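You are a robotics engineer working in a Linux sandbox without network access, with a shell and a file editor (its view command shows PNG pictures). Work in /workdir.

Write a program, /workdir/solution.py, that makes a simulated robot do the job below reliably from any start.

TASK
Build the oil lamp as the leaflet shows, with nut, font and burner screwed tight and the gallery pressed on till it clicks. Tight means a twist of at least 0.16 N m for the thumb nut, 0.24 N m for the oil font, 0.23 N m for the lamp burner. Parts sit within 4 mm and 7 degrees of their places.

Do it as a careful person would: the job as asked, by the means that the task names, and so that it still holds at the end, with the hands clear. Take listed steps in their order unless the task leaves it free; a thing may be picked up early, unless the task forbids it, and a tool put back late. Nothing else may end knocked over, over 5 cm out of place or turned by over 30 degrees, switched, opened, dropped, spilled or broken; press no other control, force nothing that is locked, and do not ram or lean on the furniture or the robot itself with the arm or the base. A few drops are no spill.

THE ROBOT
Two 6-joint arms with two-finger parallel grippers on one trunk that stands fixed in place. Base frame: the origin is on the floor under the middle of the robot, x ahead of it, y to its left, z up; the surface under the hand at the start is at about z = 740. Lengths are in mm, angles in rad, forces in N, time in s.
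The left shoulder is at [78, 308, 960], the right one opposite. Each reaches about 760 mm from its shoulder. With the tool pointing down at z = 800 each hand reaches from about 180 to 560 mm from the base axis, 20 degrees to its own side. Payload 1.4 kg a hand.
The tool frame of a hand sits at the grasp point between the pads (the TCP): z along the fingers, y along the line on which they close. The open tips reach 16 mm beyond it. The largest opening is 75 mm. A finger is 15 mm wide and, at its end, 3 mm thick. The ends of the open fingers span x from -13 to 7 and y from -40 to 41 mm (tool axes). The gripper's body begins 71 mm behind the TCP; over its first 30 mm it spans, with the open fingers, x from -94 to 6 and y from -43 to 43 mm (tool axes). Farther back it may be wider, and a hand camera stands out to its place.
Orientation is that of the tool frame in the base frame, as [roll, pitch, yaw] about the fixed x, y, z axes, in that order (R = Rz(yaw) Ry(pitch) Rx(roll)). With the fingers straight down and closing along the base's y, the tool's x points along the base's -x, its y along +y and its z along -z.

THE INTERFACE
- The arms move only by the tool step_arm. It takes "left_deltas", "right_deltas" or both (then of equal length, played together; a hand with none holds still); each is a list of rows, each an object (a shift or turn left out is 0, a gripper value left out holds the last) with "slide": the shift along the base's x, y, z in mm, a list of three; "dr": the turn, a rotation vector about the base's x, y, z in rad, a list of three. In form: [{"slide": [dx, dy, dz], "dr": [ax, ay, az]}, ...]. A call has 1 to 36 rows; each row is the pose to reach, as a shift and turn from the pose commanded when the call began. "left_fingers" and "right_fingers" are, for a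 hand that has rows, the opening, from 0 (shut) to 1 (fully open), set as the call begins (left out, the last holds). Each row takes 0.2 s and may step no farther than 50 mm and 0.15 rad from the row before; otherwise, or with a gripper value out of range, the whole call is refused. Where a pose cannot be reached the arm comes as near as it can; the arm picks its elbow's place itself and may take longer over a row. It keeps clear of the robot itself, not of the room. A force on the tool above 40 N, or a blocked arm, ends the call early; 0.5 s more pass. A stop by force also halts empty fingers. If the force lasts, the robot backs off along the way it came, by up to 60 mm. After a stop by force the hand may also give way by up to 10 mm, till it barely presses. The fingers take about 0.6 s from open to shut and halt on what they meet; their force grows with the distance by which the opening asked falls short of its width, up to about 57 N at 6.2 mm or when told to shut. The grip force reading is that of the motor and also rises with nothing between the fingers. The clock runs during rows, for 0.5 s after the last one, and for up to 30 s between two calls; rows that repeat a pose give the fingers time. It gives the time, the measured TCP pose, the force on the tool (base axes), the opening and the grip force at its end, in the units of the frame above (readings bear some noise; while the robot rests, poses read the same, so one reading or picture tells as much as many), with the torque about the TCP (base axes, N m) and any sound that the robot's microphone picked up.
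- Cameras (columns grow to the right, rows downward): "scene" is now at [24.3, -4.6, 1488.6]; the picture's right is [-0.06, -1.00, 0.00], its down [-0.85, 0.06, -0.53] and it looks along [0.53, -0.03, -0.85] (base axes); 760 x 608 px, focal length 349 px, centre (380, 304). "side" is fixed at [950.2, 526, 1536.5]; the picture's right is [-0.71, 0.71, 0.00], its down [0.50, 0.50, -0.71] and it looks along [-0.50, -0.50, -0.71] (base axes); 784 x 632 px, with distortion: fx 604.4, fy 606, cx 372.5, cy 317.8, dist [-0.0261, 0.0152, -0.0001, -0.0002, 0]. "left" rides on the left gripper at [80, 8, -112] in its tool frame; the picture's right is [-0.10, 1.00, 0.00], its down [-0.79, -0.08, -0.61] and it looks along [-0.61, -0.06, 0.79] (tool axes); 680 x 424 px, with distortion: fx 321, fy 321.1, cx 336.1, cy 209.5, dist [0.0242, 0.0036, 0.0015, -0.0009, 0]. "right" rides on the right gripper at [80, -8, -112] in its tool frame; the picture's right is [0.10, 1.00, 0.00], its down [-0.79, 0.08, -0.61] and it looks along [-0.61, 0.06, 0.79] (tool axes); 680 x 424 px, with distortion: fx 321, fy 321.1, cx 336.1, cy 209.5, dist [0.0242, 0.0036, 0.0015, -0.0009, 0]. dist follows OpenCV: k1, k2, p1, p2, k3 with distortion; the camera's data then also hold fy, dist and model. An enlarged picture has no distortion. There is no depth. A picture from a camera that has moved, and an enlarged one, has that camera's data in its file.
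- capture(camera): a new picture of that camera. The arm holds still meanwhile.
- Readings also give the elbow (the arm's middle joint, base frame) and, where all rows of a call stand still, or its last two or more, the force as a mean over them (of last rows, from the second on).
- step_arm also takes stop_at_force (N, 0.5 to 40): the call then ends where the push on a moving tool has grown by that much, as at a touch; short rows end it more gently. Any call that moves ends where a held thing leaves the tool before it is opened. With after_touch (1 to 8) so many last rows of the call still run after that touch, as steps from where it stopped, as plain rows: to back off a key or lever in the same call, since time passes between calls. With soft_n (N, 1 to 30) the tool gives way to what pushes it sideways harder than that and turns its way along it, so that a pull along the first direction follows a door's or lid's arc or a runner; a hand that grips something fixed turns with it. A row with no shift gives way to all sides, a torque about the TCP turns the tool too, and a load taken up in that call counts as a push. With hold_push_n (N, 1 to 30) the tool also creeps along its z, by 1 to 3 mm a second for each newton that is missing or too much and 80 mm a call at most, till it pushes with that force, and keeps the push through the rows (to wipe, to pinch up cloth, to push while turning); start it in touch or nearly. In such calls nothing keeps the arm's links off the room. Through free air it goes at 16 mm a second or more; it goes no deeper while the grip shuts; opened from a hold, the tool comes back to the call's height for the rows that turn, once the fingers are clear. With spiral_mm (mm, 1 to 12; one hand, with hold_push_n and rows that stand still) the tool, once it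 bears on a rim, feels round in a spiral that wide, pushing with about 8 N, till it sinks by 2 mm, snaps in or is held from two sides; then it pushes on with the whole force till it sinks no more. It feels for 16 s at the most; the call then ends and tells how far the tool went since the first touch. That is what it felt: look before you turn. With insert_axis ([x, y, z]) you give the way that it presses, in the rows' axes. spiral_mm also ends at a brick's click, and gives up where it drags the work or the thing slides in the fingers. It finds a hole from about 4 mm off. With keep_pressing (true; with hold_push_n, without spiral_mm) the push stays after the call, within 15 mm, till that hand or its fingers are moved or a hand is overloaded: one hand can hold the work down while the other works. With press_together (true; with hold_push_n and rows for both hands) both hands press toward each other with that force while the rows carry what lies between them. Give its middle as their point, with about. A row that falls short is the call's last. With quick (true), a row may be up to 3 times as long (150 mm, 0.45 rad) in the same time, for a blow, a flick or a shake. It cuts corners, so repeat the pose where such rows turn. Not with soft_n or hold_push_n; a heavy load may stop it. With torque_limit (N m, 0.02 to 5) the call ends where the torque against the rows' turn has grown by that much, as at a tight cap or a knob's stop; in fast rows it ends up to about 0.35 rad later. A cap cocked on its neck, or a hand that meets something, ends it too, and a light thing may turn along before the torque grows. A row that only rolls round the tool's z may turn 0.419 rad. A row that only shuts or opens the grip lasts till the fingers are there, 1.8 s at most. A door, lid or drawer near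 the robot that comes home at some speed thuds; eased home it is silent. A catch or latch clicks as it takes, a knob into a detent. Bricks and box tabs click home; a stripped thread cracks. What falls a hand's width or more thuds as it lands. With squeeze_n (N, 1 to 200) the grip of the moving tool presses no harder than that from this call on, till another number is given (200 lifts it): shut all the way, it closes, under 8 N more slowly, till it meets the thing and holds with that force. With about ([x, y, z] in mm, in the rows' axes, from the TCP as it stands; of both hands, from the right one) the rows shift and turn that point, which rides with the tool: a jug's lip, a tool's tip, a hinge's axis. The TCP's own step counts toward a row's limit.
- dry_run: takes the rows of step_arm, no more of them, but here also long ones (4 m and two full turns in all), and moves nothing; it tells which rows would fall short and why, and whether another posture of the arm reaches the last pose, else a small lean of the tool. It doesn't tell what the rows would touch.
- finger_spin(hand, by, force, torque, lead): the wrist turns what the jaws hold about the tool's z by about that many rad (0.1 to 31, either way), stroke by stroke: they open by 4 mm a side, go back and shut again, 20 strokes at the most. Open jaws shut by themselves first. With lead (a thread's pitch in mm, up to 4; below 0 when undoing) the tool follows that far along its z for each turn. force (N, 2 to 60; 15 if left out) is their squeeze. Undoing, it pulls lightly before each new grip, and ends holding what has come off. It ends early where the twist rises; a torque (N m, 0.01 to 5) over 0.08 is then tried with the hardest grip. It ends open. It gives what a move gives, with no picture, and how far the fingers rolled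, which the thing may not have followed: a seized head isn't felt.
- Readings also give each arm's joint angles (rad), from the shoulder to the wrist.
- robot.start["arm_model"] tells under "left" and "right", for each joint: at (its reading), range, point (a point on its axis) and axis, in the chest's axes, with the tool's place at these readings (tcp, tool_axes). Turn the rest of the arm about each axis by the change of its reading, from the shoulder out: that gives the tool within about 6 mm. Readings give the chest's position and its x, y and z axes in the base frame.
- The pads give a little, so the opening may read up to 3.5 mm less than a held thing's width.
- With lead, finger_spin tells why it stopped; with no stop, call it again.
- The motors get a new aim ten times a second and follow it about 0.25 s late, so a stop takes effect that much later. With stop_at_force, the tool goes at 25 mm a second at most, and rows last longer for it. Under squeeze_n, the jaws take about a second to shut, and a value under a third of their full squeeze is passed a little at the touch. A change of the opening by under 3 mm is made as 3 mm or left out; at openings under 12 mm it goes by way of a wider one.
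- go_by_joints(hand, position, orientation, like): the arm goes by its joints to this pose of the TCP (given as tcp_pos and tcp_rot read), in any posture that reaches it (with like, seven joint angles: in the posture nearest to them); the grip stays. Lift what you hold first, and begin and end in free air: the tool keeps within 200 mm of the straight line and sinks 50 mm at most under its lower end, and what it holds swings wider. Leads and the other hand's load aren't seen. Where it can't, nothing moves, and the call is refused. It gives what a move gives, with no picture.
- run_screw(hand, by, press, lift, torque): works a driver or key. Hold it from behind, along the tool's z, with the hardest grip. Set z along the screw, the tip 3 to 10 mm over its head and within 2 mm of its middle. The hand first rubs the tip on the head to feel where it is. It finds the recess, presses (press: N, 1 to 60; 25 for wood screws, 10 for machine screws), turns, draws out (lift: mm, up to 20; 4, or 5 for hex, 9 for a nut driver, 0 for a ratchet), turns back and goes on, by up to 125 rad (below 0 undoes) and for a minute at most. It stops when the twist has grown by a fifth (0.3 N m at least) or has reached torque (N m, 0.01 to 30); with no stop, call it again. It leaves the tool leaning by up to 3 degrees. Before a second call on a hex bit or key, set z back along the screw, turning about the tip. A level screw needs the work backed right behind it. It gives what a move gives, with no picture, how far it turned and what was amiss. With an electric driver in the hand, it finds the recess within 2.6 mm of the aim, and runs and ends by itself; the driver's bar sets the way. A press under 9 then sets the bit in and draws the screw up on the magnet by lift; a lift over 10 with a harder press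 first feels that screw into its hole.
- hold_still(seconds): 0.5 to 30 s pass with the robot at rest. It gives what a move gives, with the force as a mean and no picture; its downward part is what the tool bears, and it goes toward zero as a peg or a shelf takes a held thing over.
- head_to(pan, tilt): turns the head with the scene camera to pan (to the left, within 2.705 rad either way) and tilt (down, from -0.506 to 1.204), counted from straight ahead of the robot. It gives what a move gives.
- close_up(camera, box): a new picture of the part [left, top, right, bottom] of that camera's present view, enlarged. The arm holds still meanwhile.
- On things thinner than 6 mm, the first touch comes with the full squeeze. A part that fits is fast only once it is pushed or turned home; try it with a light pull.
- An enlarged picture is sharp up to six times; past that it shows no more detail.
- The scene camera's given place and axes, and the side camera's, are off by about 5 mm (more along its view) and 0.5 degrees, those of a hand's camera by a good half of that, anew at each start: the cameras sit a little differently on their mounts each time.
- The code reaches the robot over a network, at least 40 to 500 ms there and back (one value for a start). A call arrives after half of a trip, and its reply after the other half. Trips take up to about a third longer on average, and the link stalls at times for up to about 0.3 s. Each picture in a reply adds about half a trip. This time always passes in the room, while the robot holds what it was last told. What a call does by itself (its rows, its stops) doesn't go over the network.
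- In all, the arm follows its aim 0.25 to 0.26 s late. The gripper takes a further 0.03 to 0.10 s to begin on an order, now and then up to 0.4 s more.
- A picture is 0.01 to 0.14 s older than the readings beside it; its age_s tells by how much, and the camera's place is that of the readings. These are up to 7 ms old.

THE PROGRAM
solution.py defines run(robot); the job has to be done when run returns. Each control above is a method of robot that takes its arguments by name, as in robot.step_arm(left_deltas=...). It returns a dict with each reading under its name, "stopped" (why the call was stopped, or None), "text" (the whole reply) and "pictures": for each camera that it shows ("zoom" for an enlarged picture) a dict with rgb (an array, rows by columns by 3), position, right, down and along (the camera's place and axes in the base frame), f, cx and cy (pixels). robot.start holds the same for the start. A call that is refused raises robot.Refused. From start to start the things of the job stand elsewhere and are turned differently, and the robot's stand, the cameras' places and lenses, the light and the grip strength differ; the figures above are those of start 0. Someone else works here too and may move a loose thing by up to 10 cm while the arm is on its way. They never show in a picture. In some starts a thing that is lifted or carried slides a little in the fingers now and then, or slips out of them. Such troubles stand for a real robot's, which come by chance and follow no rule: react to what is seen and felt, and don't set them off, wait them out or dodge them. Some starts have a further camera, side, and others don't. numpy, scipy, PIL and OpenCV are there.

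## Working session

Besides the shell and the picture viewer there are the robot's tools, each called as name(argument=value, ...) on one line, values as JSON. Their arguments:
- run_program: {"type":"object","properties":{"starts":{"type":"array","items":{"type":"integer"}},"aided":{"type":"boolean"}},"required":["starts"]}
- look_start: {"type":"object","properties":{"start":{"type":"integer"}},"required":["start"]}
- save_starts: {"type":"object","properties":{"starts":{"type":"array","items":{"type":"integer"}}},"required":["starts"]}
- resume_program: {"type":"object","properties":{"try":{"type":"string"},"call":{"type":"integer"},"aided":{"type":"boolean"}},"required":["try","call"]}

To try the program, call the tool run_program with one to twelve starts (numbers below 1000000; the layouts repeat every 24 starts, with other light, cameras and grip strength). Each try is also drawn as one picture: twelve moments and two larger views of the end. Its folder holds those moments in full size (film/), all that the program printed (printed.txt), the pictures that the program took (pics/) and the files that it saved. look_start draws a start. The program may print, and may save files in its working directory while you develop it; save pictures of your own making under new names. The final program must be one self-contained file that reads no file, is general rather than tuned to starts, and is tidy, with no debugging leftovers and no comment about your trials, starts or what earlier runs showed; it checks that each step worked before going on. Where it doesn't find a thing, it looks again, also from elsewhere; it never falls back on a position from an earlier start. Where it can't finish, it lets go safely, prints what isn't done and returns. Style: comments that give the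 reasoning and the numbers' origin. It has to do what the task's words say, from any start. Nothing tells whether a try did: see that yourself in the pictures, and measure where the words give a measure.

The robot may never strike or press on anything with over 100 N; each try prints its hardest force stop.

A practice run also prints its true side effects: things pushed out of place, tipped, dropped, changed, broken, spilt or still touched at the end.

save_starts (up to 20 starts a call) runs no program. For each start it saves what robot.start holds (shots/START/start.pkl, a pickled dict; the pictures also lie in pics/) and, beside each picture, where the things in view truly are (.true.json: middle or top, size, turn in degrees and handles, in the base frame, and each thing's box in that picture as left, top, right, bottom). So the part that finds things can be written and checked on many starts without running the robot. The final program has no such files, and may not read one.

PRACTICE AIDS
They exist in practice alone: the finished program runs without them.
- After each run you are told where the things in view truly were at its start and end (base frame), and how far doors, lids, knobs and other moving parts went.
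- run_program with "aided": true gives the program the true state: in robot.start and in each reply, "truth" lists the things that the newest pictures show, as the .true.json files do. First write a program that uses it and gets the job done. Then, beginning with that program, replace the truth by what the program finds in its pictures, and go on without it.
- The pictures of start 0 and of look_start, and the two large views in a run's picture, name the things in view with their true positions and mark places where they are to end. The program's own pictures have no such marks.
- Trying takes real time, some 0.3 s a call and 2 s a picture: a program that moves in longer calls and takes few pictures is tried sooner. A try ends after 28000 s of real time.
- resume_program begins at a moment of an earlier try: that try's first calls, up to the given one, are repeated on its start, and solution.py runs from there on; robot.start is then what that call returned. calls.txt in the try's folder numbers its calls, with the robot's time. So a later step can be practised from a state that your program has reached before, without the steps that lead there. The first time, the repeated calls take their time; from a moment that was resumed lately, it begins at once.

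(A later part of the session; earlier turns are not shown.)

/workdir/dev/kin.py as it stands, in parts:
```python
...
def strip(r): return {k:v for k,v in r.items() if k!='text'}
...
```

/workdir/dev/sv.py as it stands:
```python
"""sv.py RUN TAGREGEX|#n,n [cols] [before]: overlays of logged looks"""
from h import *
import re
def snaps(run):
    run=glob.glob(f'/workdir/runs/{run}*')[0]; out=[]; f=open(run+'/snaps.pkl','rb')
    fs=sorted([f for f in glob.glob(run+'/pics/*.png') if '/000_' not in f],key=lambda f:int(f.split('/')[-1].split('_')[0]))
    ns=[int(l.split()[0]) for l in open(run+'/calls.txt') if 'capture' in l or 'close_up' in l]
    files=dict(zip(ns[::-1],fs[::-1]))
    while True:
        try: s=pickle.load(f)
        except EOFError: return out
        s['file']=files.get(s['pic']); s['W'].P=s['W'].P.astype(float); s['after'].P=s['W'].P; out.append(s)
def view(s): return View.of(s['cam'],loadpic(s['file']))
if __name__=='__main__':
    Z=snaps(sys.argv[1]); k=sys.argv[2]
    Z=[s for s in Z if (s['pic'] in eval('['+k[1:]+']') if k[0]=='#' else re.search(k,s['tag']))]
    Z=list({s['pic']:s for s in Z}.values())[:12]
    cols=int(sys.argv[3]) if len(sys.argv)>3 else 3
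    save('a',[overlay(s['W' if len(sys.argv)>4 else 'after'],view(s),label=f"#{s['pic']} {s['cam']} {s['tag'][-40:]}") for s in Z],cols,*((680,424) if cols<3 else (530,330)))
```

```bash
cd /workdir && cat > dev/ex.py <<'EOF'
import sys,re,glob
for f in sorted(glob.glob(f'/workdir/runs/{sys.argv[1]}/log.txt')):
    G=None;C=[]
    for l in open(f):
        if 'GUESS#' in l and 'examine' in l:
            G=l;C=[]
        elif 'confirm#' in l: C.append(l)
        elif 'EXAMINED' in l:
            gs=re.findall(r'\((0\.\d+|1\.\d+), (\d+), ([\w.]+)\)',G)
            cs=[(float(re.search(r'#\d+ (\S+)',c)[1]),re.search(r'tilt (\S+)',c)[1]) for c in C]
            best=max([(float(g[0])+c[0],g,c) for g,c in zip(gs,cs)],default=None)
            print(f.split('/')[3][4:],re.search(r'GUESS#(\d+)',G)[1],re.search(r'#(\d+)',C[0])[1] if C else '-',l.split('EXAMINED')[1].strip()[:75],'|',best and best[1:])
EOF
python dev/ex.py '030_*'
```

```text
start1008 110 113 dome True err [ 36.2  35.  -88.9] tilt 180.0/2 [441.0, 227.0, 839.0] | (('1.0', '180', '740.0'), (0.96, '180>180'))
start1008 145 148 dome True err [ 16.8 -46.7 -19. ] tilt 180.0/84 [437.0, 505.0, 769.0] | (('1.05', '180', '740.0'), (0.96, '180>180'))
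start1008 182 185 dome True err [ 3.   1.2 -0.1] tilt 180.0/180 [331.0, 519.0, 750.0] | (('0.86', '180', '740.0'), (0.96, '180>180'))
start1008 220 223 dome True err [ 3.1 -0.5  0.1] tilt 180.0/180 [447.0, 407.0, 750.0] | (('1.02', '180', '740.0'), (0.97, '180>180'))
start1008 258 261 dome True err [-25.3  30.4 -19.1] tilt 180.0/84 [375.0, 487.0, 769.0] | (('0.95', '180', '740.0'), (0.96, '180>180'))
start1008 294 297 dome True err [ 2.5 -0.7  0.1] tilt 180.0/180 [431.0, 410.0, 750.0] | (('0.97', '180', '740.0'), (0.97, '180>180'))
start1008 346 - dome False  [389.0, 430.0, 750.0] | None
start1008 351 - dome False  [389.0, 430.0, 750.0] | None
start1008 356 - dome False  [389.0, 430.0, 750.0] | None
start1008 363 366 dome True err [ 3.  -0.4  0.1] tilt 180.0/180 [389.0, 430.0, 750.0] | (('1.02', '180', '740.0'), (0.98, '180>180'))
start1008 403 406 dome True err [ 2.8 -0.5  0.1] tilt 180.0/180 [442.0, 565.0, 750.0] | (('1.02', '180', '740.0'), (0.96, '180>180'))
start1008 441 444 dome True err [ -5.4  41.8 -17.9] tilt 180.0/85 [455.0, 507.0, 768.0] | (('1.04', '180', '740.0'), (0.98, '180>180'))
start1008 479 482 dome True err [ 3.2 -0.6  0. ] tilt 180.0/180 [470.0, 455.0, 750.0] | (('1.03', '180', '740.0'), (0.98, '180>180'))
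start1008 507 510 dome True err [ 4.2 -1.2 -0.1] tilt 180.0/180 [549.0, 509.0, 750.0] | (('1.04', '180', '740.0'), (0.94, '180>180'))
start1008 547 - dome False  [396.0, 505.0, 768.0] | None
start1008 552 555 dome True err [-11.2  37.1 -17.9] tilt 180.0/85 [396.0, 505.0, 768.0] | (('1.04', '180', '740.0'), (0.97, '180>180'))
start1008 585 588 dome True err [ -5.2  38.3 -18. ] tilt 180.0/84 [375.0, 547.0, 768.0] | (('0.98', '180', '740.0'), (0.98, '180>180'))
start1008 622 625 dome True err [1.9 0.9 0.1] tilt 180.0/180 [276.0, 640.0, 750.0] | (('1.01', '180', '740.0'), (0.97, '180>180'))
start1008 661 664 dome True err [ 4.  -0.2  0.1] tilt 180.0/180 [407.0, 519.0, 750.0] | (('1.02', '180', '740.0'), (0.97, '180>180'))
start1008 699 702 dome True err [ 18.7 -39.  -18.9] tilt 180.0/84 [417.0, 464.0, 769.0] | (('0.93', '180', '740.0'), (0.98, '180>180'))
start1008 748 - dome False  [399.0, 533.0, 750.0] | None
start1008 753 756 dome True err [ 3.5 -0.3  0.1] tilt 180.0/180 [399.0, 533.0, 750.0] | (('1.05', '180', '740.0'), (0.97, '180>180'))
start1008 792 795 dome True err [  5.7 -55.3 -18.9] tilt 180.0/84 [396.0, 526.0, 769.0] | (('1.04', '180', '740.0'), (0.96, '180>180'))
start1008 830 833 dome True err [ 2.7 -0.3  0.1] tilt 180.0/180 [397.0, 471.0, 750.0] | (('1.04', '180', '740.0'), (0.97, '180>180'))
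start1008 869 872 dome True err [ 1.9  1.  -0.1] tilt 91.6/90 [371.0, 521.0, 767.0] | (('0.91', '90', '740.0'), (0.92, '90>92'))
start1008 955 958 black ring True err [ 3.3 -2.4  0.1] tilt 0.0/0 [649.0, 84.0, 747.0] | (('0.98', '0', '740.0'), (0.97, '0>0'))
start1008 1250 1253 nut True err [ 417.3 -141.8  -82.3] tilt 44.0/15 [426.0, 91.0, 888.0] | (('0.88', '26', 'None'), (0.66, '26>44'))
start1008 1270 1273 nut True err [ 450.  -146.9 -122.2] tilt 37.1/15 [426.0, 91.0, 888.0] | (('0.75', '26', 'None'), (0.64, '26>37'))
start1010 106 109 cup True err [-6.9 -7.3  0. ] tilt 0.0/0 [345.0, 35.0, 747.0] | (('0.9', '0', '740.0'), (0.94, '0>0'))
start1010 196 199 dome True err [-4.9 -6.5 -0.1] tilt 0.0/0 [433.0, 154.0, 750.0] | (('0.95', '0', '740.0'), (0.93, '0>0'))
start1010 216 219 brass ring True err [ 0.3 -6.1  0.1] tilt 0.0/0 [495.0, 502.0, 746.0] | (('1.03', '0', '740.0'), (0.93, '0>0'))
start1010 251 254 dome True err [-4.  -6.4 -0. ] tilt 0.0/0 [402.0, 232.0, 750.0] | (('0.95', '0', '740.0'), (0.95, '0>0'))
start1010 257 260 nut True err [-1.  -4.8  0.8] tilt 0.6/0 [436.0, 467.0, 746.0] | (('0.87', '0', 'None'), (0.85, '1>1'))
start1010 809 812 font True err [-5.2 -9.3  0.5] tilt 123.1/123 [752.0, 23.0, 770.0] | (('0.89', '123', '740.0'), (0.86, '123>123'))
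start1013 122 125 burner True err [4.3 1.4 0.8] tilt 0.0/0 [519.0, 251.0, 760.0] | (('0.91', '0', '740.0'), (0.9, '0>0'))
start1013 213 216 black ring True err [-2.3 -3.1  0.1] tilt 0.0/180 [422.0, -170.0, 747.0] | (('0.99', '0', '740.0'), (0.82, '0>0'))
start1013 325 328 black ring True err [-2.8 -4.   0.1] tilt 0.0/180 [441.0, -213.0, 747.0] | (('1.03', '0', '740.0'), (0.87, '0>0'))
start1013 459 462 brass ring True err [-0.7  0.3  0.1] tilt 0.0/0 [419.0, 270.0, 746.0] | (('1.03', '0', '740.0'), (0.92, '0>0'))
start1013 465 468 wick True err [0.7 1.8 0.1] tilt 0.0/0 [335.0, 578.0, 752.0] | (('1.04', '0', '740.0'), (0.99, '0>0'))
start1013 551 554 bead True err [-0.2  2.2 -0.1] tilt 0.0/0 [430.0, 510.0, 752.0] | (('1.0', '0', '740.0'), (0.98, '0>0'))
start1013 591 594 bead True err [ 0.   0.9 -0.8] tilt 1.6/0 [486.0, 344.0, 752.0] | (('0.92', '0', 'None'), (0.94, '1>2'))
start1013 597 600 wick True err [0.1 1.5 0. ] tilt 0.0/0 [335.0, 578.0, 752.0] | (('1.01', '0', '740.0'), (0.98, '0>0'))
start1013 1399 1402 wick False  [315.0, 206.0, 749.0] | (('0.7', '44', 'None'), (0.27, '44>44'))
start1013 1409 1412 wick True err [   3.6 -657.1   10.9] tilt 51.2/90 [315.0, 206.0, 749.0] | (('0.78', '89', 'None'), (0.25, '90>90'))
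start1013 1431 1434 wick True err [-0.8  1.6  1.5] tilt 89.5/90 [315.0, 206.0, 749.0] | (('0.9', '89', '740.0'), (0.86, '90>90'))
start1015 413 416 brass ring False  [-219.0, -1098.0, 6.0] | (('0.48', '35', 'None'), (0.45, '36>26'))
start1015 421 424 brass ring False  [-219.0, -1098.0, 6.0] | (('0.49', '94', '760.0'), (0.23, '94>97'))
start1015 429 432 brass ring False  [-219.0, -1098.0, 6.0] | (('0.51', '90', '760.0'), (0.22, '91>98'))
start1015 513 516 brass ring False  [-219.0, -1098.0, 6.0] | (('0.53', '97', '760.0'), (0.5, '98>98'))
start1015 521 524 brass ring False  [-219.0, -1098.0, 6.0] | (('0.56', '82', '760.0'), (0.13, '83>83'))
start1015 529 532 brass ring False  [-219.0, -1098.0, 6.0] | (('0.44', '48', 'None'), (0.27, '48>46'))
start1015 612 615 brass ring False  [-219.0, -1098.0, 6.0] | (('0.42', '75', '760.0'), (0.41, '76>60'))
start1015 620 623 brass ring False  [-219.0, -1098.0, 6.0] | (('0.48', '96', '760.0'), (0.16, '97>93'))
start1015 628 631 brass ring False  [-219.0, -1098.0, 6.0] | (('0.48', '42', 'None'), (0.36, '43>40'))
start1015 709 712 brass ring False  [-219.0, -1098.0, 6.0] | (('0.57', '91', '760.0'), (0.25, '92>93'))
start1015 717 720 brass ring False  [-219.0, -1098.0, 6.0] | (('0.45', '39', 'None'), (0.35, '39>30'))
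start1015 725 728 brass ring False  [-219.0, -1098.0, 6.0] | (('0.56', '101', '760.0'), (0.29, '102>101'))
start1015 806 809 brass ring False  [-219.0, -1098.0, 6.0] | (('0.5', '23', 'None'), (0.42, '24>27'))
start1015 814 817 brass ring False  [-219.0, -1098.0, 6.0] | (('0.66', '79', '760.0'), (0.0, '79>79'))
start1015 822 825 brass ring False  [-219.0, -1098.0, 6.0] | (('0.52', '36', 'None'), (0.29, '36>14'))
start1017 105 108 burner True err [-1.8  3.7  0.8] tilt 0.0/0 [382.0, -3.0, 760.0] | (('0.96', '0', '740.0'), (0.89, '0>0'))
start1017 253 256 burner True err [ 1.9 -2.7  0.8] tilt 0.0/0 [471.0, -354.0, 760.0] | (('0.91', '0', '740.0'), (0.87, '0>0'))
start1017 259 262 black ring True err [-3.  -0.9  0.1] tilt 0.0/0 [519.0, -274.0, 747.0] | (('0.8', '0', '740.0'), (0.96, '0>0'))
start1017 448 451 burner True err [ 2.1 -4.   0.7] tilt 0.0/0 [471.0, -354.0, 760.0] | (('0.94', '0', '740.0'), (0.9, '0>0'))
start1017 454 457 bead True err [-2.2 -2.3 -0. ] tilt 0.0/0 [404.0, -413.0, 752.0] | (('0.99', '0', '740.0'), (0.92, '0>0'))
start1017 499 502 bead True err [-4.4 -0.9 -0. ] tilt 0.0/0 [346.0, -134.0, 752.0] | (('0.99', '0', '740.0'), (0.85, '0>0'))
start1017 519 522 burner True err [ 1.9 -2.6  0.7] tilt 0.0/0 [471.0, -354.0, 760.0] | (('0.94', '0', '740.0'), (0.91, '0>0'))
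start1017 940 943 font True err [-5.4  2.  -0. ] tilt 0.0/0 [475.0, 197.0, 776.0] | (('1.03', '0', '740.0'), (0.92, '0>0'))
start1017 946 949 wick True err [-5.8  3.5 -0.6] tilt 90.3/90 [467.0, 301.0, 749.0] | (('0.99', '89', '740.0'), (0.95, '90>90'))
start1017 1180 1183 holder True err [-2.6  0.4 -0.1] tilt 0.0/0 [594.0, -252.0, 753.0] | (('0.94', '0', '740.0'), (0.88, '0>0'))
start1017 1530 1533 gallery True  None | (('0.82', '0', '740.0'), (0.86, '0>0'))
start1017 1811 1814 crown True err [-2.5  2.7  0.4] tilt 0.0/0 [700.0, -229.0, 749.0] | (('0.92', '0', '740.0'), (0.97, '0>0'))
start1018 379 382 nut False  [1263.0, -416.0, 6.0] | (('0.66', '52', 'None'), (0.41, '52>52'))
start1018 387 390 nut False  [1263.0, -416.0, 6.0] | (('0.8', '93', '740.0'), (0.32, '93>86'))
start1018 395 398 nut False  [1263.0, -416.0, 6.0] | (('0.74', '52', 'None'), (0.18, '52>52'))
start1018 403 406 nut False  [1263.0, -416.0, 6.0] | (('0.65', '52', 'None'), (0.33, '53>67'))
start1018 411 414 nut False  [1263.0, -416.0, 6.0] | (('0.71', '90', 'None'), (0.17, '90>89'))
start1018 421 424 nut False  [1263.0, -416.0, 6.0] | (('0.68', '65', 'None'), (0.21, '66>61'))
start1018 429 432 nut False  [1263.0, -416.0, 6.0] | (('0.54', '84', 'None'), (0.33, '84>84'))
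start1018 439 442 nut False  [1263.0, -416.0, 6.0] | (('0.78', '55', 'None'), (0.18, '56>48'))
start1018 447 450 nut False  [1263.0, -416.0, 6.0] | (('0.5', '91', 'None'), (0.16, '91>87'))
start1018 456 459 nut False  [1263.0, -416.0, 6.0] | (('0.65', '81', 'None'), (0.41, '81>71'))
start1018 465 468 nut False  [1263.0, -416.0, 6.0] | (('0.66', '68', 'None'), (0.28, '68>64'))
start1018 475 478 nut False  [1263.0, -416.0, 6.0] | (('0.73', '75', 'None'), (0.34, '75>67'))
start1018 483 486 nut True err [-674.8  688.5  757.6] tilt 52.1/180 [1263.0, -416.0, 6.0] | (('0.65', '52', 'None'), (0.66, '52>52'))
start1018 522 525 chimney True err [3.6 3.7 0.2] tilt 0.0/0 [520.0, 220.0, 796.0] | (('0.79', '0', '740.0'), (0.82, '0>0'))
start1018 529 532 nut False  [1263.0, -416.0, 6.0] | (('0.65', '60', 'None'), (0.41, '61>68'))
start1018 545 548 nut False  [1263.0, -416.0, 6.0] | (('0.58', '0', 'None'), (0.25, '0>5'))
start1018 553 556 nut True err [-853.2  406.8  922.9] tilt 38.4/180 [1263.0, -416.0, 6.0] | (('0.76', '32', 'None'), (0.39, '33>31'))
start1018 574 577 nut False  [1263.0, -416.0, 6.0] | (('0.68', '62', 'None'), (0.26, '63>69'))
start1018 590 593 nut False  [1263.0, -416.0, 6.0] | (('0.57', '86', '740.0'), (0.15, '86>84'))
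start1018 598 602 nut False  [1263.0, -416.0, 6.0] | (('0.69', '36', 'None'), (0.17, '36>40'))
start1018 607 610 nut True err [-876.1  407.2  827.3] tilt 50.9/180 [1263.0, -416.0, 6.0] | (('0.62', '64', 'None'), (0.26, '64>57'))
start1018 638 641 nut False  [1263.0, -416.0, 6.0] | (('0.7', '58', 'None'), (0.23, '59>51'))
start49 140 143 black ring True err [2.1 2.6 0.1] tilt 0.0/0 [274.0, -162.0, 747.0] | (('1.03', '0', '740.0'), (0.95, '0>0'))
start49 353 356 cup True err [3.1 1.8 0.1] tilt 0.0/0 [291.0, -133.0, 747.0] | (('1.0', '0', '740.0'), (0.94, '0>0'))
start49 360 363 wick True err [2.1 5.3 0. ] tilt 0.0/0 [440.0, 231.0, 752.0] | (('1.02', '0', '740.0'), (0.98, '0>0'))
start51 163 166 chimney True err [-2.4  0.6  0.1] tilt 0.0/0 [515.0, 399.0, 796.0] | (('0.75', '0', '740.0'), (0.87, '0>0'))
start51 169 172 black ring True err [-3.6 -1.4  0. ] tilt 0.0/0 [490.0, 148.0, 747.0] | (('0.9', '0', '740.0'), (0.96, '0>0'))
start51 215 218 black ring True err [-3.  -0.9  0.1] tilt 0.0/0 [490.0, 167.0, 747.0] | (('1.01', '0', '740.0'), (0.97, '0>0'))
start51 221 224 brass ring True err [-2.7  1.   0. ] tilt 0.0/0 [540.0, 461.0, 746.0] | (('1.03', '0', '740.0'), (0.93, '0>0'))
start51 488 491 wick True err [-1.9  1.8  0. ] tilt 0.0/0 [395.0, 500.0, 752.0] | (('0.99', '0', '740.0'), (0.99, '0>0'))
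start51 494 497 nut True err [-2.9 -0.1  0. ] tilt 0.0/0 [502.0, 236.0, 746.0] | (('0.93', '0', '740.0'), (0.8, '0>0'))
start51 808 811 font True err [-3.5  0.4 -0. ] tilt 0.0/0 [516.0, 247.0, 776.0] | (('1.0', '0', '740.0'), (0.94, '0>0'))
start51 814 817 wick True err [0.1 2.3 0.1] tilt 0.0/0 [395.0, 500.0, 752.0] | (('1.05', '0', '740.0'), (0.94, '0>0'))
start52 284 287 burner True err [-7.6  2.1 -0.4] tilt 0.6/0 [477.0, 482.0, 760.0] | (('0.92', '0', '740.0'), (0.82, '0>0'))
start52 290 293 bead True err [-6.8  5.4 -0. ] tilt 0.0/0 [425.0, 233.0, 752.0] | (('1.0', '0', '740.0'), (0.99, '0>0'))
start52 400 403 nut True err [-6.7  3.7  0.1] tilt 0.0/0 [436.0, 108.0, 746.0] | (('0.86', '0', '740.0'), (0.72, '0>0'))
start52 707 710 font True err [-7.2  3.9  0. ] tilt 0.0/0 [447.0, 192.0, 776.0] | (('1.01', '0', '740.0'), (0.91, '0>0'))
start52 713 716 burner True err [-7.8  1.9  0.8] tilt 0.0/0 [477.0, 482.0, 760.0] | (('0.93', '0', '740.0'), (0.87, '0>0'))
start59 266 269 chimney True err [1.7 1.9 0.1] tilt 0.0/0 [441.0, 476.0, 796.0] | (('1.0', '0', '740.0'), (0.93, '0>0'))
start59 272 275 brass ring True err [2.5 0.  0.1] tilt 0.0/0 [459.0, 161.0, 746.0] | (('1.03', '0', '740.0'), (0.93, '0>0'))
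start59 444 447 chimney True err [1.8 1.9 0.1] tilt 0.0/0 [441.0, 476.0, 796.0] | (('0.98', '0', '740.0'), (0.91, '0>0'))
start59 450 453 nut True err [3. 0. 0.] tilt 0.0/0 [419.0, 180.0, 746.0] | (('0.87', '0', '740.0'), (0.86, '0>0'))
start59 761 764 font True err [1.4 0.6 0. ] tilt 0.0/0 [466.0, 177.0, 776.0] | (('0.99', '0', '740.0'), (0.93, '0>0'))
start59 767 770 chimney True err [2.9 2.4 0.2] tilt 0.0/0 [441.0, 476.0, 796.0] | (('1.02', '0', '740.0'), (0.88, '0>0'))
```

```bash
cd /workdir && grep -n -E "!!!!|FIND|EXAMINED|PICK|SITS" runs/030_start1013/log.txt | cut -c1-220 | sed -n 1,200p | grep -v -E "SITS|PICK" 
```

```text
5:   6     9 FIND begin ['leaflet'] {'leaflet': (0.94, '')}
125: 107   189 !!!! Trouble: the burner is no longer where it was. @ site_base/take/pick/check
146: 119   195 FIND survey ['burner'] {'burner': (0.8, 'err [-3.7 -4.7  1.4] tilt 141.2/0')}
165: 125   212 EXAMINED burner True err [4.3 1.4 0.8] tilt 0.0/0 [519.0, 251.0, 760.0]
253: 198   304 !!!! Trouble: FORCED drop of black ring at [ -21.8 -131.5  112.8]. @ add/put_on/travel/sweep
274: 210   311 FIND survey ['black ring'] {'black ring': (0.92, 'err [-2.3 -3.2  0. ] tilt 0.0/180')}
293: 216   336 EXAMINED black ring True err [-2.3 -3.1  0.1] tilt 0.0/180 [422.0, -170.0, 747.0]
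390: 302   416 !!!! Trouble: the black ring does not go on. @ add/put_on
420: 322   438 FIND free_hands/set_down/survey ['black ring'] {'black ring': (0.96, 'err [-2.6 -4.1  0. ] tilt 0.0/180')}
439: 328   462 EXAMINED black ring True err [-2.8 -4.   0.1] tilt 0.0/180 [441.0, -213.0, 747.0]
579: 441   590 !!!! Trouble: the wick is no longer where it was. @ add/put_on/check
604: 456   602 FIND free_hands/set_down/survey ['brass ring', 'wick'] {'brass ring': (0.89, 'err [-0.4  0.4 -0. ] tilt 0.0/0'), 'wick': (0.88, 'err [ 0.6  2.  -0. ] tilt 0.0/0')}
623: 462   624 EXAMINED brass ring True err [-0.7  0.3  0.1] tilt 0.0/0 [419.0, 270.0, 746.0]
642: 468   636 EXAMINED wick True err [0.7 1.8 0.1] tilt 0.0/0 [335.0, 578.0, 752.0]
729: 536   715 !!!! Trouble: FORCED drop of bead at [ 16.2  11.5 198.9]. @ add/put_on/travel/sweep
750: 548   721 FIND survey ['bead'] {'bead': (0.92, 'err [-0.1  1.9 -0. ] tilt 0.0/0')}
769: 554   738 EXAMINED bead True err [-0.2  2.2 -0.1] tilt 0.0/0 [430.0, 510.0, 752.0]
792: 572   758 !!!! Trouble: the wick is no longer where it was. @ add/put_on/check
818: 588   772 FIND free_hands/set_down/survey ['bead', 'wick'] {'bead': (0.84, 'err [ 0.2 -0.1 -0. ] tilt 0.0/0'), 'wick': (0.86, 'err [0.5 1.6 0. ] tilt 0.0/0')}
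837: 594   794 EXAMINED bead True err [ 0.   0.9 -0.8] tilt 1.6/0 [486.0, 344.0, 752.0]
856: 600   804 EXAMINED wick True err [0.1 1.5 0. ] tilt 0.0/0 [335.0, 578.0, 752.0]
1749:1384  1822 !!!! Trouble: FORCED drop of wick at [ 63.2 -10.6 330.7]. @ add/put_on/travel/sweep
1770:1396  1829 FIND survey ['wick'] {'wick': (0.84, 'err [ -88.2 -665.1    0.8] tilt 90.5/90')}
1788:1402  1851 EXAMINED wick False  [315.0, 206.0, 749.0]
1793:1405  1861 FIND survey/hunt ['wick'] {'wick': (0.84, 'err [  42.3 -685.4    0.9] tilt 90.4/90')}
1813:1412  1877 EXAMINED wick True err [   3.6 -657.1   10.9] tilt 51.2/90 [315.0, 206.0, 749.0]
1819:1416  1887 !!!! Trouble: the wick is not where it should be. @ add/fetch/take/move_aside/fetch/take/pick/check
1840:1428  1896 FIND survey ['wick'] {'wick': (0.8, 'err [-2.   1.8  1.5] tilt 99.8/90')}
1859:1434  1918 EXAMINED wick True err [-0.8  1.6  1.5] tilt 89.5/90 [315.0, 206.0, 749.0]
```

```bash
cd /workdir && sed -n 294,392p runs/030_start1013/log.txt | cut -c1-250 | sed -e 's/add\/put_on\///' | grep -v "mv . 1 line_up"
```

```text
 217   336 LOOK#217 scene add/check/look leafl:0.95 holde:0.70 block:0.73 font:0.92 shade:0.85 crown:0.96 stem:0.87 cup:0.87 galle:0.86 chimn:0.70 nut:0.84 brass:0.53 wick:0.71 sprea:0.78 bead:0.50 burne:0.41 base:0.61 dome:0.78 black:0.82 | max move
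 217   336 PICK black ring right tilt 50 merit 11.7 rise 45 [ 419.7 -173.1  740.1] err [-2.3 -3.1  0.1] tilt 0.0/180
 218   342   mv r 16 add/fetch/take/pick/travel/sweep/follow/send/call F [ 2.2  0.9 -0.7] Mz -0.08 w 50.0 0.1
 219   342 LOOK#219 right add/fetch/take/pick/check/look leafl:0.76 holde:0.84 block:0.95 font:0.82 shade:0.80 crown:0.92 galle:1.00 brass:0.83 sprea:0.71 bead:0.56 burne:0.61 base:0.59 dome:0.61 black:0.80 | max move (1.4, 'black ring')
 219   342   settled 0 [ 0.9 -2.2  1.6] bias [ 1.6  0.8  2.5 -3.   1.   0.2]
 220   344   mv r 3 add/fetch/take/pick/glide/follow/send/call F [-0.8  0.5  1.9] Mz -0.03 w 50.0 0.0
 221   344 LOOK#221 right add/fetch/take/pick/check/close_look/look leafl:0.91 holde:0.72 block:0.94 font:0.85 shade:0.86 crown:0.95 galle:0.21 sprea:0.75 burne:0.72 base:0.53 black:0.69 | max move (0.2, 'shade')
 222   344 LOOK#222 scene add/fetch/take/pick/check/close_look/look holde:0.89 crown:0.94 cup:0.82 galle:0.84 sprea:0.87 | max move (0.1, 'gallery')
 223   345   mv r 1 add/fetch/take/pick/grasp/settle/glide/follow/send/call F [-0.8  0.5  2.7] Mz 0.0 w 50.0 0.1
 223   345   settled 1 [-0.1 -0.7 -0.9] bias [ 1.4  1.8  2.9 -4.2  1.  -1.2]
 224   347   mv r 3 add/fetch/take/pick/grasp/fingers/follow/send/call F [-0.3 -0.9  0.6] Mz -0.05 w 31.8 26.7
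 224   347 HELD black ring [ 0.7  0.  -0.4] [ 0.   0.1 -0.1] err [-3.  -4.  -0.1] tilt 0.0/180
 225   348   mv r 4 add/fetch/lift/glide/follow/send/call F [ 0.3  0.  -2.5] Mz -0.01 w 31.8 27.3
 226   348 LOOK#226 right add/fetch/check_hold leafl:0.82 holde:0.88 block:0.90 font:0.92 shade:0.86 crown:0.89 galle:0.65 sprea:0.85 burne:0.87 black:0.82 | max move (1.6, 'black ring')
 227   351   mv r 9 bring_near/travel/sweep/follow/send/call F [-2.2 -2.4  2.5] Mz 0.0 w 31.8 26.8
 228   351 LOOK#228 scene check/look leafl:0.95 holde:0.82 block:0.77 font:0.94 shade:0.85 crown:0.75 stem:0.87 cup:0.82 chimn:0.72 nut:0.88 brass:0.56 wick:0.76 bead:0.45 burne:0.41 base:0.62 dome:0.76 | max move (0.3, 'wick')
 229   357   mv r 21 travel/sweep/follow/send/call F [-0.4 -1.8 -1. ] Mz 0.01 w 31.8 27.1
 230   359   mv l 9 watch/travel/sweep/follow/send/call F [3.  1.4 3.7] Mz -0.03 w 75.0 0.0
 231   359 LOOK#231 left watch/check/look leafl:0.90 holde:0.76 block:0.88 font:0.81 crown:0.90 cup:0.95 galle:0.74 sprea:0.83 base:0.67 black:0.62 | max move (0.6, 'base') | black ring [ -1.1  -1.2 179.3] [0.2 0.3]
 232   359 LOOK#232 right check_hold font:0.86 shade:0.85 chimn:0.77 nut:0.81 brass:0.73 wick:0.80 bead:0.60 burne:0.76 base:0.62 black:0.86 | max move (1.1, 'black ring') | black ring [ -2.5  -0.5 179.8] [-0.8  0.1]
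 233   359 LOOK#233 left look_twice/look leafl:0.94 holde:0.88 crown:0.94 galle:0.89 sprea:0.73 base:0.73 black:0.83 | max move (2.1, 'black ring') | black ring [ -0.8   0.7 179.7] [-0.9  0.2]
 234   359 LOOK#234 right look_twice/look font:0.89 shade:0.89 chimn:0.73 nut:0.72 brass:0.75 wick:0.62 bead:0.59 burne:0.73 base:0.76 black:0.79 | max move (0.2, 'chimney') | black ring [ -1.    0.8 179.7] [-0.9  0.2]
 235   362   mv r 1 glide/follow/send/call F [-4.7 -5.  -3. ] Mz 0.13 w 31.8 26.9
 236   362 LOOK#236 left line_up/look_twice/look leafl:0.97 holde:0.94 block:0.93 crown:0.95 galle:0.88 sprea:0.79 base:0.67 black:0.67 | max move (0.4, 'black ring') | black ring [ -2.9   0.9 174.8] [0.3 0.2]
 237   362 LOOK#237 right line_up/look_twice/look font:0.87 shade:0.82 chimn:0.70 nut:0.79 brass:0.71 wick:0.65 bead:0.62 burne:0.71 base:0.69 black:0.74 | max move (0.4, 'black ring') | black ring [ -3.2  -0.1 174.8] [0.3 0.2]
 243   368   settled 6 [-0.3 -0.2  0.8] bias [ 1.5  2.8 -3.2 -1.2 -0.5  0.1]
 244   370   mv r 4 glide/follow/send/call F [ 0.3 -1.4  5.2] Mz 0.0 w 31.8 26.6
 245   370 LOOK#245 left look_twice/look leafl:0.98 holde:0.92 block:0.97 crown:0.96 galle:0.91 sprea:0.82 base:0.74 black:0.79 | max move (0.8, 'black ring') | black ring [  0.1   1.6 169.2] [-0.4  0.7]
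 246   370 LOOK#246 right look_twice/look font:0.87 shade:0.79 stem:1.00 chimn:0.65 nut:0.80 brass:0.81 wick:0.57 bead:0.63 burne:0.69 base:0.85 black:0.78 | max move (0.8, 'black ring') | black ring [ -0.3  -0.4 169. ] [-0.3  0.2]
 247   372   mv r 2 glide/follow/send/call F [ 0.   1.1 -1. ] Mz 0.01 w 31.8 26.1
 248   372 LOOK#248 left line_up/look_twice/look leafl:0.95 holde:0.92 block:1.00 crown:0.95 galle:0.86 sprea:0.75 base:0.44 black:0.77 | max move (0.5, 'black ring') | black ring [ -1.8  -0.8 170. ] [1.2 1.6]
 249   372 LOOK#249 right line_up/look_twice/look font:0.91 shade:0.82 chimn:0.64 nut:0.74 brass:0.77 wick:0.57 bead:0.71 burne:0.75 base:0.81 black:0.74 | max move (0.5, 'black ring') | black ring [ -2.4  -1.7 169.8] [1.2 1.1]
 255   378   settled 6 [-0.7 -0.9 -2.4] bias [-0.6 -2.   0.  -2.6 -1.7 -1.2]
 256   380   mv r 6 glide/follow/send/call F [-1.1 -2.1  2. ] Mz 0.05 w 31.8 27.1
 257   380 LOOK#257 left look_twice/look leafl:0.99 holde:0.89 block:1.00 crown:0.91 galle:0.86 sprea:0.77 base:0.32 black:0.75 | max move (0.7, 'black ring') | black ring [  1.9   2.  169.8] [-0.8 -0. ]
 258   380 LOOK#258 right look_twice/look font:0.90 shade:0.83 chimn:0.56 nut:0.73 brass:0.77 wick:0.57 bead:0.67 burne:0.70 base:0.87 black:0.81 | max move (0.4, 'base') | black ring [  0.8   1.2 169.7] [-0.7 -0.3]
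 259   382   mv r 2 glide/follow/send/call F [-2.4 -3.  -1.7] Mz -0.06 w 31.8 27.0
 260   382 LOOK#260 left line_up/look_twice/look leafl:0.93 holde:0.89 block:1.00 crown:0.94 galle:0.86 sprea:0.76 base:0.11 black:0.77 | max move (0.4, 'black ring') | black ring [  0.8   1.2 172.8] [-0.3  0.3]
 261   382 LOOK#261 right line_up/look_twice/look font:0.91 shade:0.83 chimn:0.66 nut:0.73 brass:0.83 wick:0.62 bead:0.63 burne:0.71 base:0.74 black:0.72 | max move (0.4, 'base') | black ring [ -0.1   0.6 173.1] [-0.1 -0.1]
 264   385   settled 3 [0.4 0.3 0.5] bias [-0.4 -2.8 -0.1  0.3  0.3 -0.6]
 265   387   mv r 4 glide/follow/send/call F [-0.1 -0.4  1.4] Mz 0.0 w 31.8 27.3
 266   387 LOOK#266 left look_twice/look leafl:0.98 holde:0.88 block:1.00 crown:0.92 galle:0.81 sprea:0.76 base:0.03 black:0.78 | max move (0.9, 'black ring') | black ring [  1.7   1.7 170.2] [-1.2 -0.3]
 267   387 LOOK#267 right look_twice/look font:0.89 shade:0.84 chimn:0.58 nut:0.75 brass:0.75 wick:0.68 bead:0.67 burne:0.74 base:0.79 black:0.79 | max move (0.7, 'base') | black ring [  0.6   0.2 170. ] [-1.4 -0.7]
 268   389   mv r 2 glide/follow/send/call F [ 3.9  5.1 -0.9] Mz 0.09 w 31.8 27.1
 269   389 LOOK#269 left line_up/look_twice/look leafl:0.96 holde:0.87 block:1.00 crown:0.93 galle:0.90 sprea:0.70 base:0.29 black:0.82 | max move (0.6, 'black ring') | black ring [ -2.   -0.9 171.5] [-0.3  0.5]
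 270   389 LOOK#270 right line_up/look_twice/look font:0.92 shade:0.84 chimn:0.68 nut:0.77 brass:0.77 wick:0.55 bead:0.65 burne:0.75 base:0.78 black:0.73 | max move (0.6, 'base') | black ring [ -3.   -1.9 171.4] [-0.1  0.3]
 276   395   settled 6 [-0.8 -0.2 -0.5] bias [ 0.9  1.2  0.4 -3.5  1.9  1.2]
 277   396   mv r 5 glide/follow/send/call F [ 1.4 -0.7  3. ] Mz 0.01 w 31.8 27.4
 278   396 LOOK#278 left look_twice/look leafl:0.98 holde:0.89 block:1.00 crown:0.91 galle:0.88 sprea:0.69 base:0.30 black:0.84 | max move (0.7, 'black ring') | black ring [  2.5   1.8 170. ] [-1.4 -0.5]
 279   396 LOOK#279 right look_twice/look font:0.91 shade:0.86 chimn:0.68 nut:0.66 brass:0.81 wick:0.72 bead:0.65 burne:0.73 base:0.82 black:0.79 | max move (0.7, 'base') | black ring [  1.2   1.  169.9] [-1.2 -0.7]
 280   398   mv r 2 glide/follow/send/call F [ 0.1 -0.2 -1.5] Mz -0.01 w 31.8 27.6
 281   398 LOOK#281 left line_up/look_twice/look leafl:0.95 holde:0.84 block:1.00 crown:0.90 galle:0.86 sprea:0.80 base:0.27 black:0.78 | max move (0.6, 'black ring') | black ring [  0.7   0.9 170.1] [-0.8 -0.3]
 282   398 LOOK#282 right line_up/look_twice/look font:0.93 shade:0.84 chimn:0.58 nut:0.66 brass:0.73 wick:0.65 bead:0.61 burne:0.72 base:0.78 black:0.68 | max move (0.5, 'base') | black ring [ -0.4   0.  170. ] [-0.3 -0.2]
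 286   403   settled 4 [-0.   0.1  0.7] bias [ 1.5 -2.5  3.1 -7.1  0.6  0.1]
 287   404   mv r 4 glide/follow/send/call F [1.  1.2 1.4] Mz -0.02 w 31.8 27.0
 288   404 LOOK#288 left look_twice/look leafl:0.98 holde:0.92 block:1.00 crown:0.87 galle:0.88 sprea:0.80 base:0.19 black:0.79 | max move (0.5, 'black ring') | black ring [  2.6   1.7 170.2] [-1.7 -0.8]
 289   404 LOOK#289 right look_twice/look font:0.90 shade:0.84 chimn:0.69 nut:0.75 brass:0.81 wick:0.70 bead:0.66 burne:0.73 base:0.82 black:0.77 | max move (0.5, 'base') | black ring [  1.9   0.7 170. ] [-1.5 -0.8]
 290   406   mv r 2 glide/follow/send/call F [-3.5 -3.9 -2.8] Mz -0.07 w 31.8 27.3
 291   406 LOOK#291 left line_up/look_twice/look leafl:0.95 holde:0.91 block:1.00 crown:0.90 galle:0.89 sprea:0.72 base:0.09 black:0.77 | max move (0.4, 'black ring') | black ring [  0.5   0.  171.9] [-1.2 -0.4]
 292   406 LOOK#292 right line_up/look_twice/look font:0.92 shade:0.80 chimn:0.60 nut:0.72 brass:0.77 wick:0.82 bead:0.61 burne:0.76 base:0.81 black:0.78 | max move (0.7, 'base') | black ring [ -0.6  -1.2 171.5] [-0.9 -0.4]
 298   412   settled 6 [ 0.  -1.3 -0.9] bias [ 3.1  2.2 -2.7 -0.6  0.7  1.9]
 299   414   mv r 5 glide/follow/send/call F [-3.  -5.2  0. ] Mz 0.03 w 31.8 26.9
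 300   414 LOOK#300 left look_twice/look leafl:0.98 holde:0.84 block:1.00 crown:0.79 galle:0.87 sprea:0.77 base:0.52 black:0.79 | max move (1.8, 'base') | black ring [  1.6   1.8 170.1] [-1.6 -0.8]
 301   414 LOOK#301 right look_twice/look font:0.91 shade:0.80 chimn:0.62 nut:0.70 brass:0.75 wick:0.70 bead:0.66 burne:0.72 base:0.79 black:0.77 | max move (0.4, 'base') | black ring [  1.    1.1 169.9] [-0.9 -0.7]
 302   416   mv r 2 glide/follow/send/call F [ 1.2 -0.2 -1.1] Mz 0.04 w 31.8 26.8
 302   416 !!!! Trouble: the black ring does not go on. @ add/put_on
 303   417   mv l 2 free_hands/release/follow/send/call F [-1.   0.5 -0.8] Mz -0.05 w 75.0 0.2
 304   418   mv l 3 free_hands/release/fingers/follow/send/call F [ 0.2  1.7 -1.3] Mz 0.0 w 75.0 0.0
```

```bash
cd /workdir/dev && cat mv.py && python mv.py 2 030_start1013:260,261,266,267 && cd .. && for f in runs/030_*/log.txt; do awk -v f=$f '/PICK/{name=$4" "$5} /LOOK.*put_on\/look_twice\/look/{n++} /SITS/{if(n)printf "%s:%d ", $4, n/2; n=0} END{print ""}' $f; done
```

```text
"""mv.py RUN:#n ... -> overlays from several runs"""
from sv import *
ims=[]
for a in sys.argv[2:]:
    run,k=a.split(':'); Z={s['pic']:s for s in snaps(run)}
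    for n in map(int,k.split(',')):
        s=Z[n]; ims.append(overlay(s['after'],view(s),label=f"{run} #{n} {s['cam']} {s['tag'][-30:]}"))
        print(run,n,{k:(np.round(s['after'].middle(k)-s['truth'][k]['centre'],0).tolist()) for k in s['shares'] if k in s['truth'] and s['shares'][k]<0.45})
c=int(sys.argv[1]); save('a',ims,c,*((680,500) if c<3 else (500,400)))
030_start1013 260 {'base': [-0.0, -1.0, 0.0]}
030_start1013 261 {}
030_start1013 266 {'base': [-0.0, -1.0, 0.0]}
030_start1013 267 {}
dome:2 black:2 stem:2 brass:4 bead:2 cup:2 
dome:2 black:2 stem:2 brass:2 bead:2 cup:2 nut:2 
dome:2 black:9 stem:2 brass:2 bead:2 cup:2 nut:2 font:2 holder:2 burner:2 wick:2 gallery:2 spreader:2 chimney:1 shade:1 crown:1 
dome:2 black:2 stem:2 
dome:2 black:2 stem:2 brass:2 bead:2 cup:2 nut:3 font:3 holder:2 burner:2 wick:2 gallery:2 spreader:2 chimney:1 chimney:1 shade:1 crown:1 
dome:2 black:2 stem:3 brass:2 bead:2 cup:2 
dome:2 black:2 stem:2 brass:2 bead:3 cup:3 nut:2 font:2 holder:2 burner:2 wick:2 gallery:2 spreader:2 chimney:1 shade:1 crown:3 
dome:2 black:2 stem:2 brass:2 bead:2 cup:2 nut:2 font:2 holder:2 burner:2 wick:2 gallery:2 spreader:2 chimney:1 shade:1 crown:1 
dome:2 black:2 stem:2 brass:2 bead:2 cup:2 nut:2 font:3 holder:2 burner:2 wick:2 gallery:2 spreader:2 chimney:1 shade:1 crown:1 
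dome:2 black:2 stem:2 brass:2 bead:2 cup:2 nut:2 font:2 holder:2 burner:2 wick:2 gallery:2 spreader:2 chimney:1 shade:1 crown:1 
dome:2 black:3 stem:2 brass:2 bead:2 cup:2 nut:2 font:2 holder:2 burner:2 wick:2 gallery:2 spreader:2 chimney:1 shade:1 crown:1 
dome:2 black:2 stem:2 brass:2 bead:2 cup:2 nut:2 font:2 holder:2 burner:2 wick:2 gallery:2 spreader:2 chimney:1 shade:1 crown:1 
```

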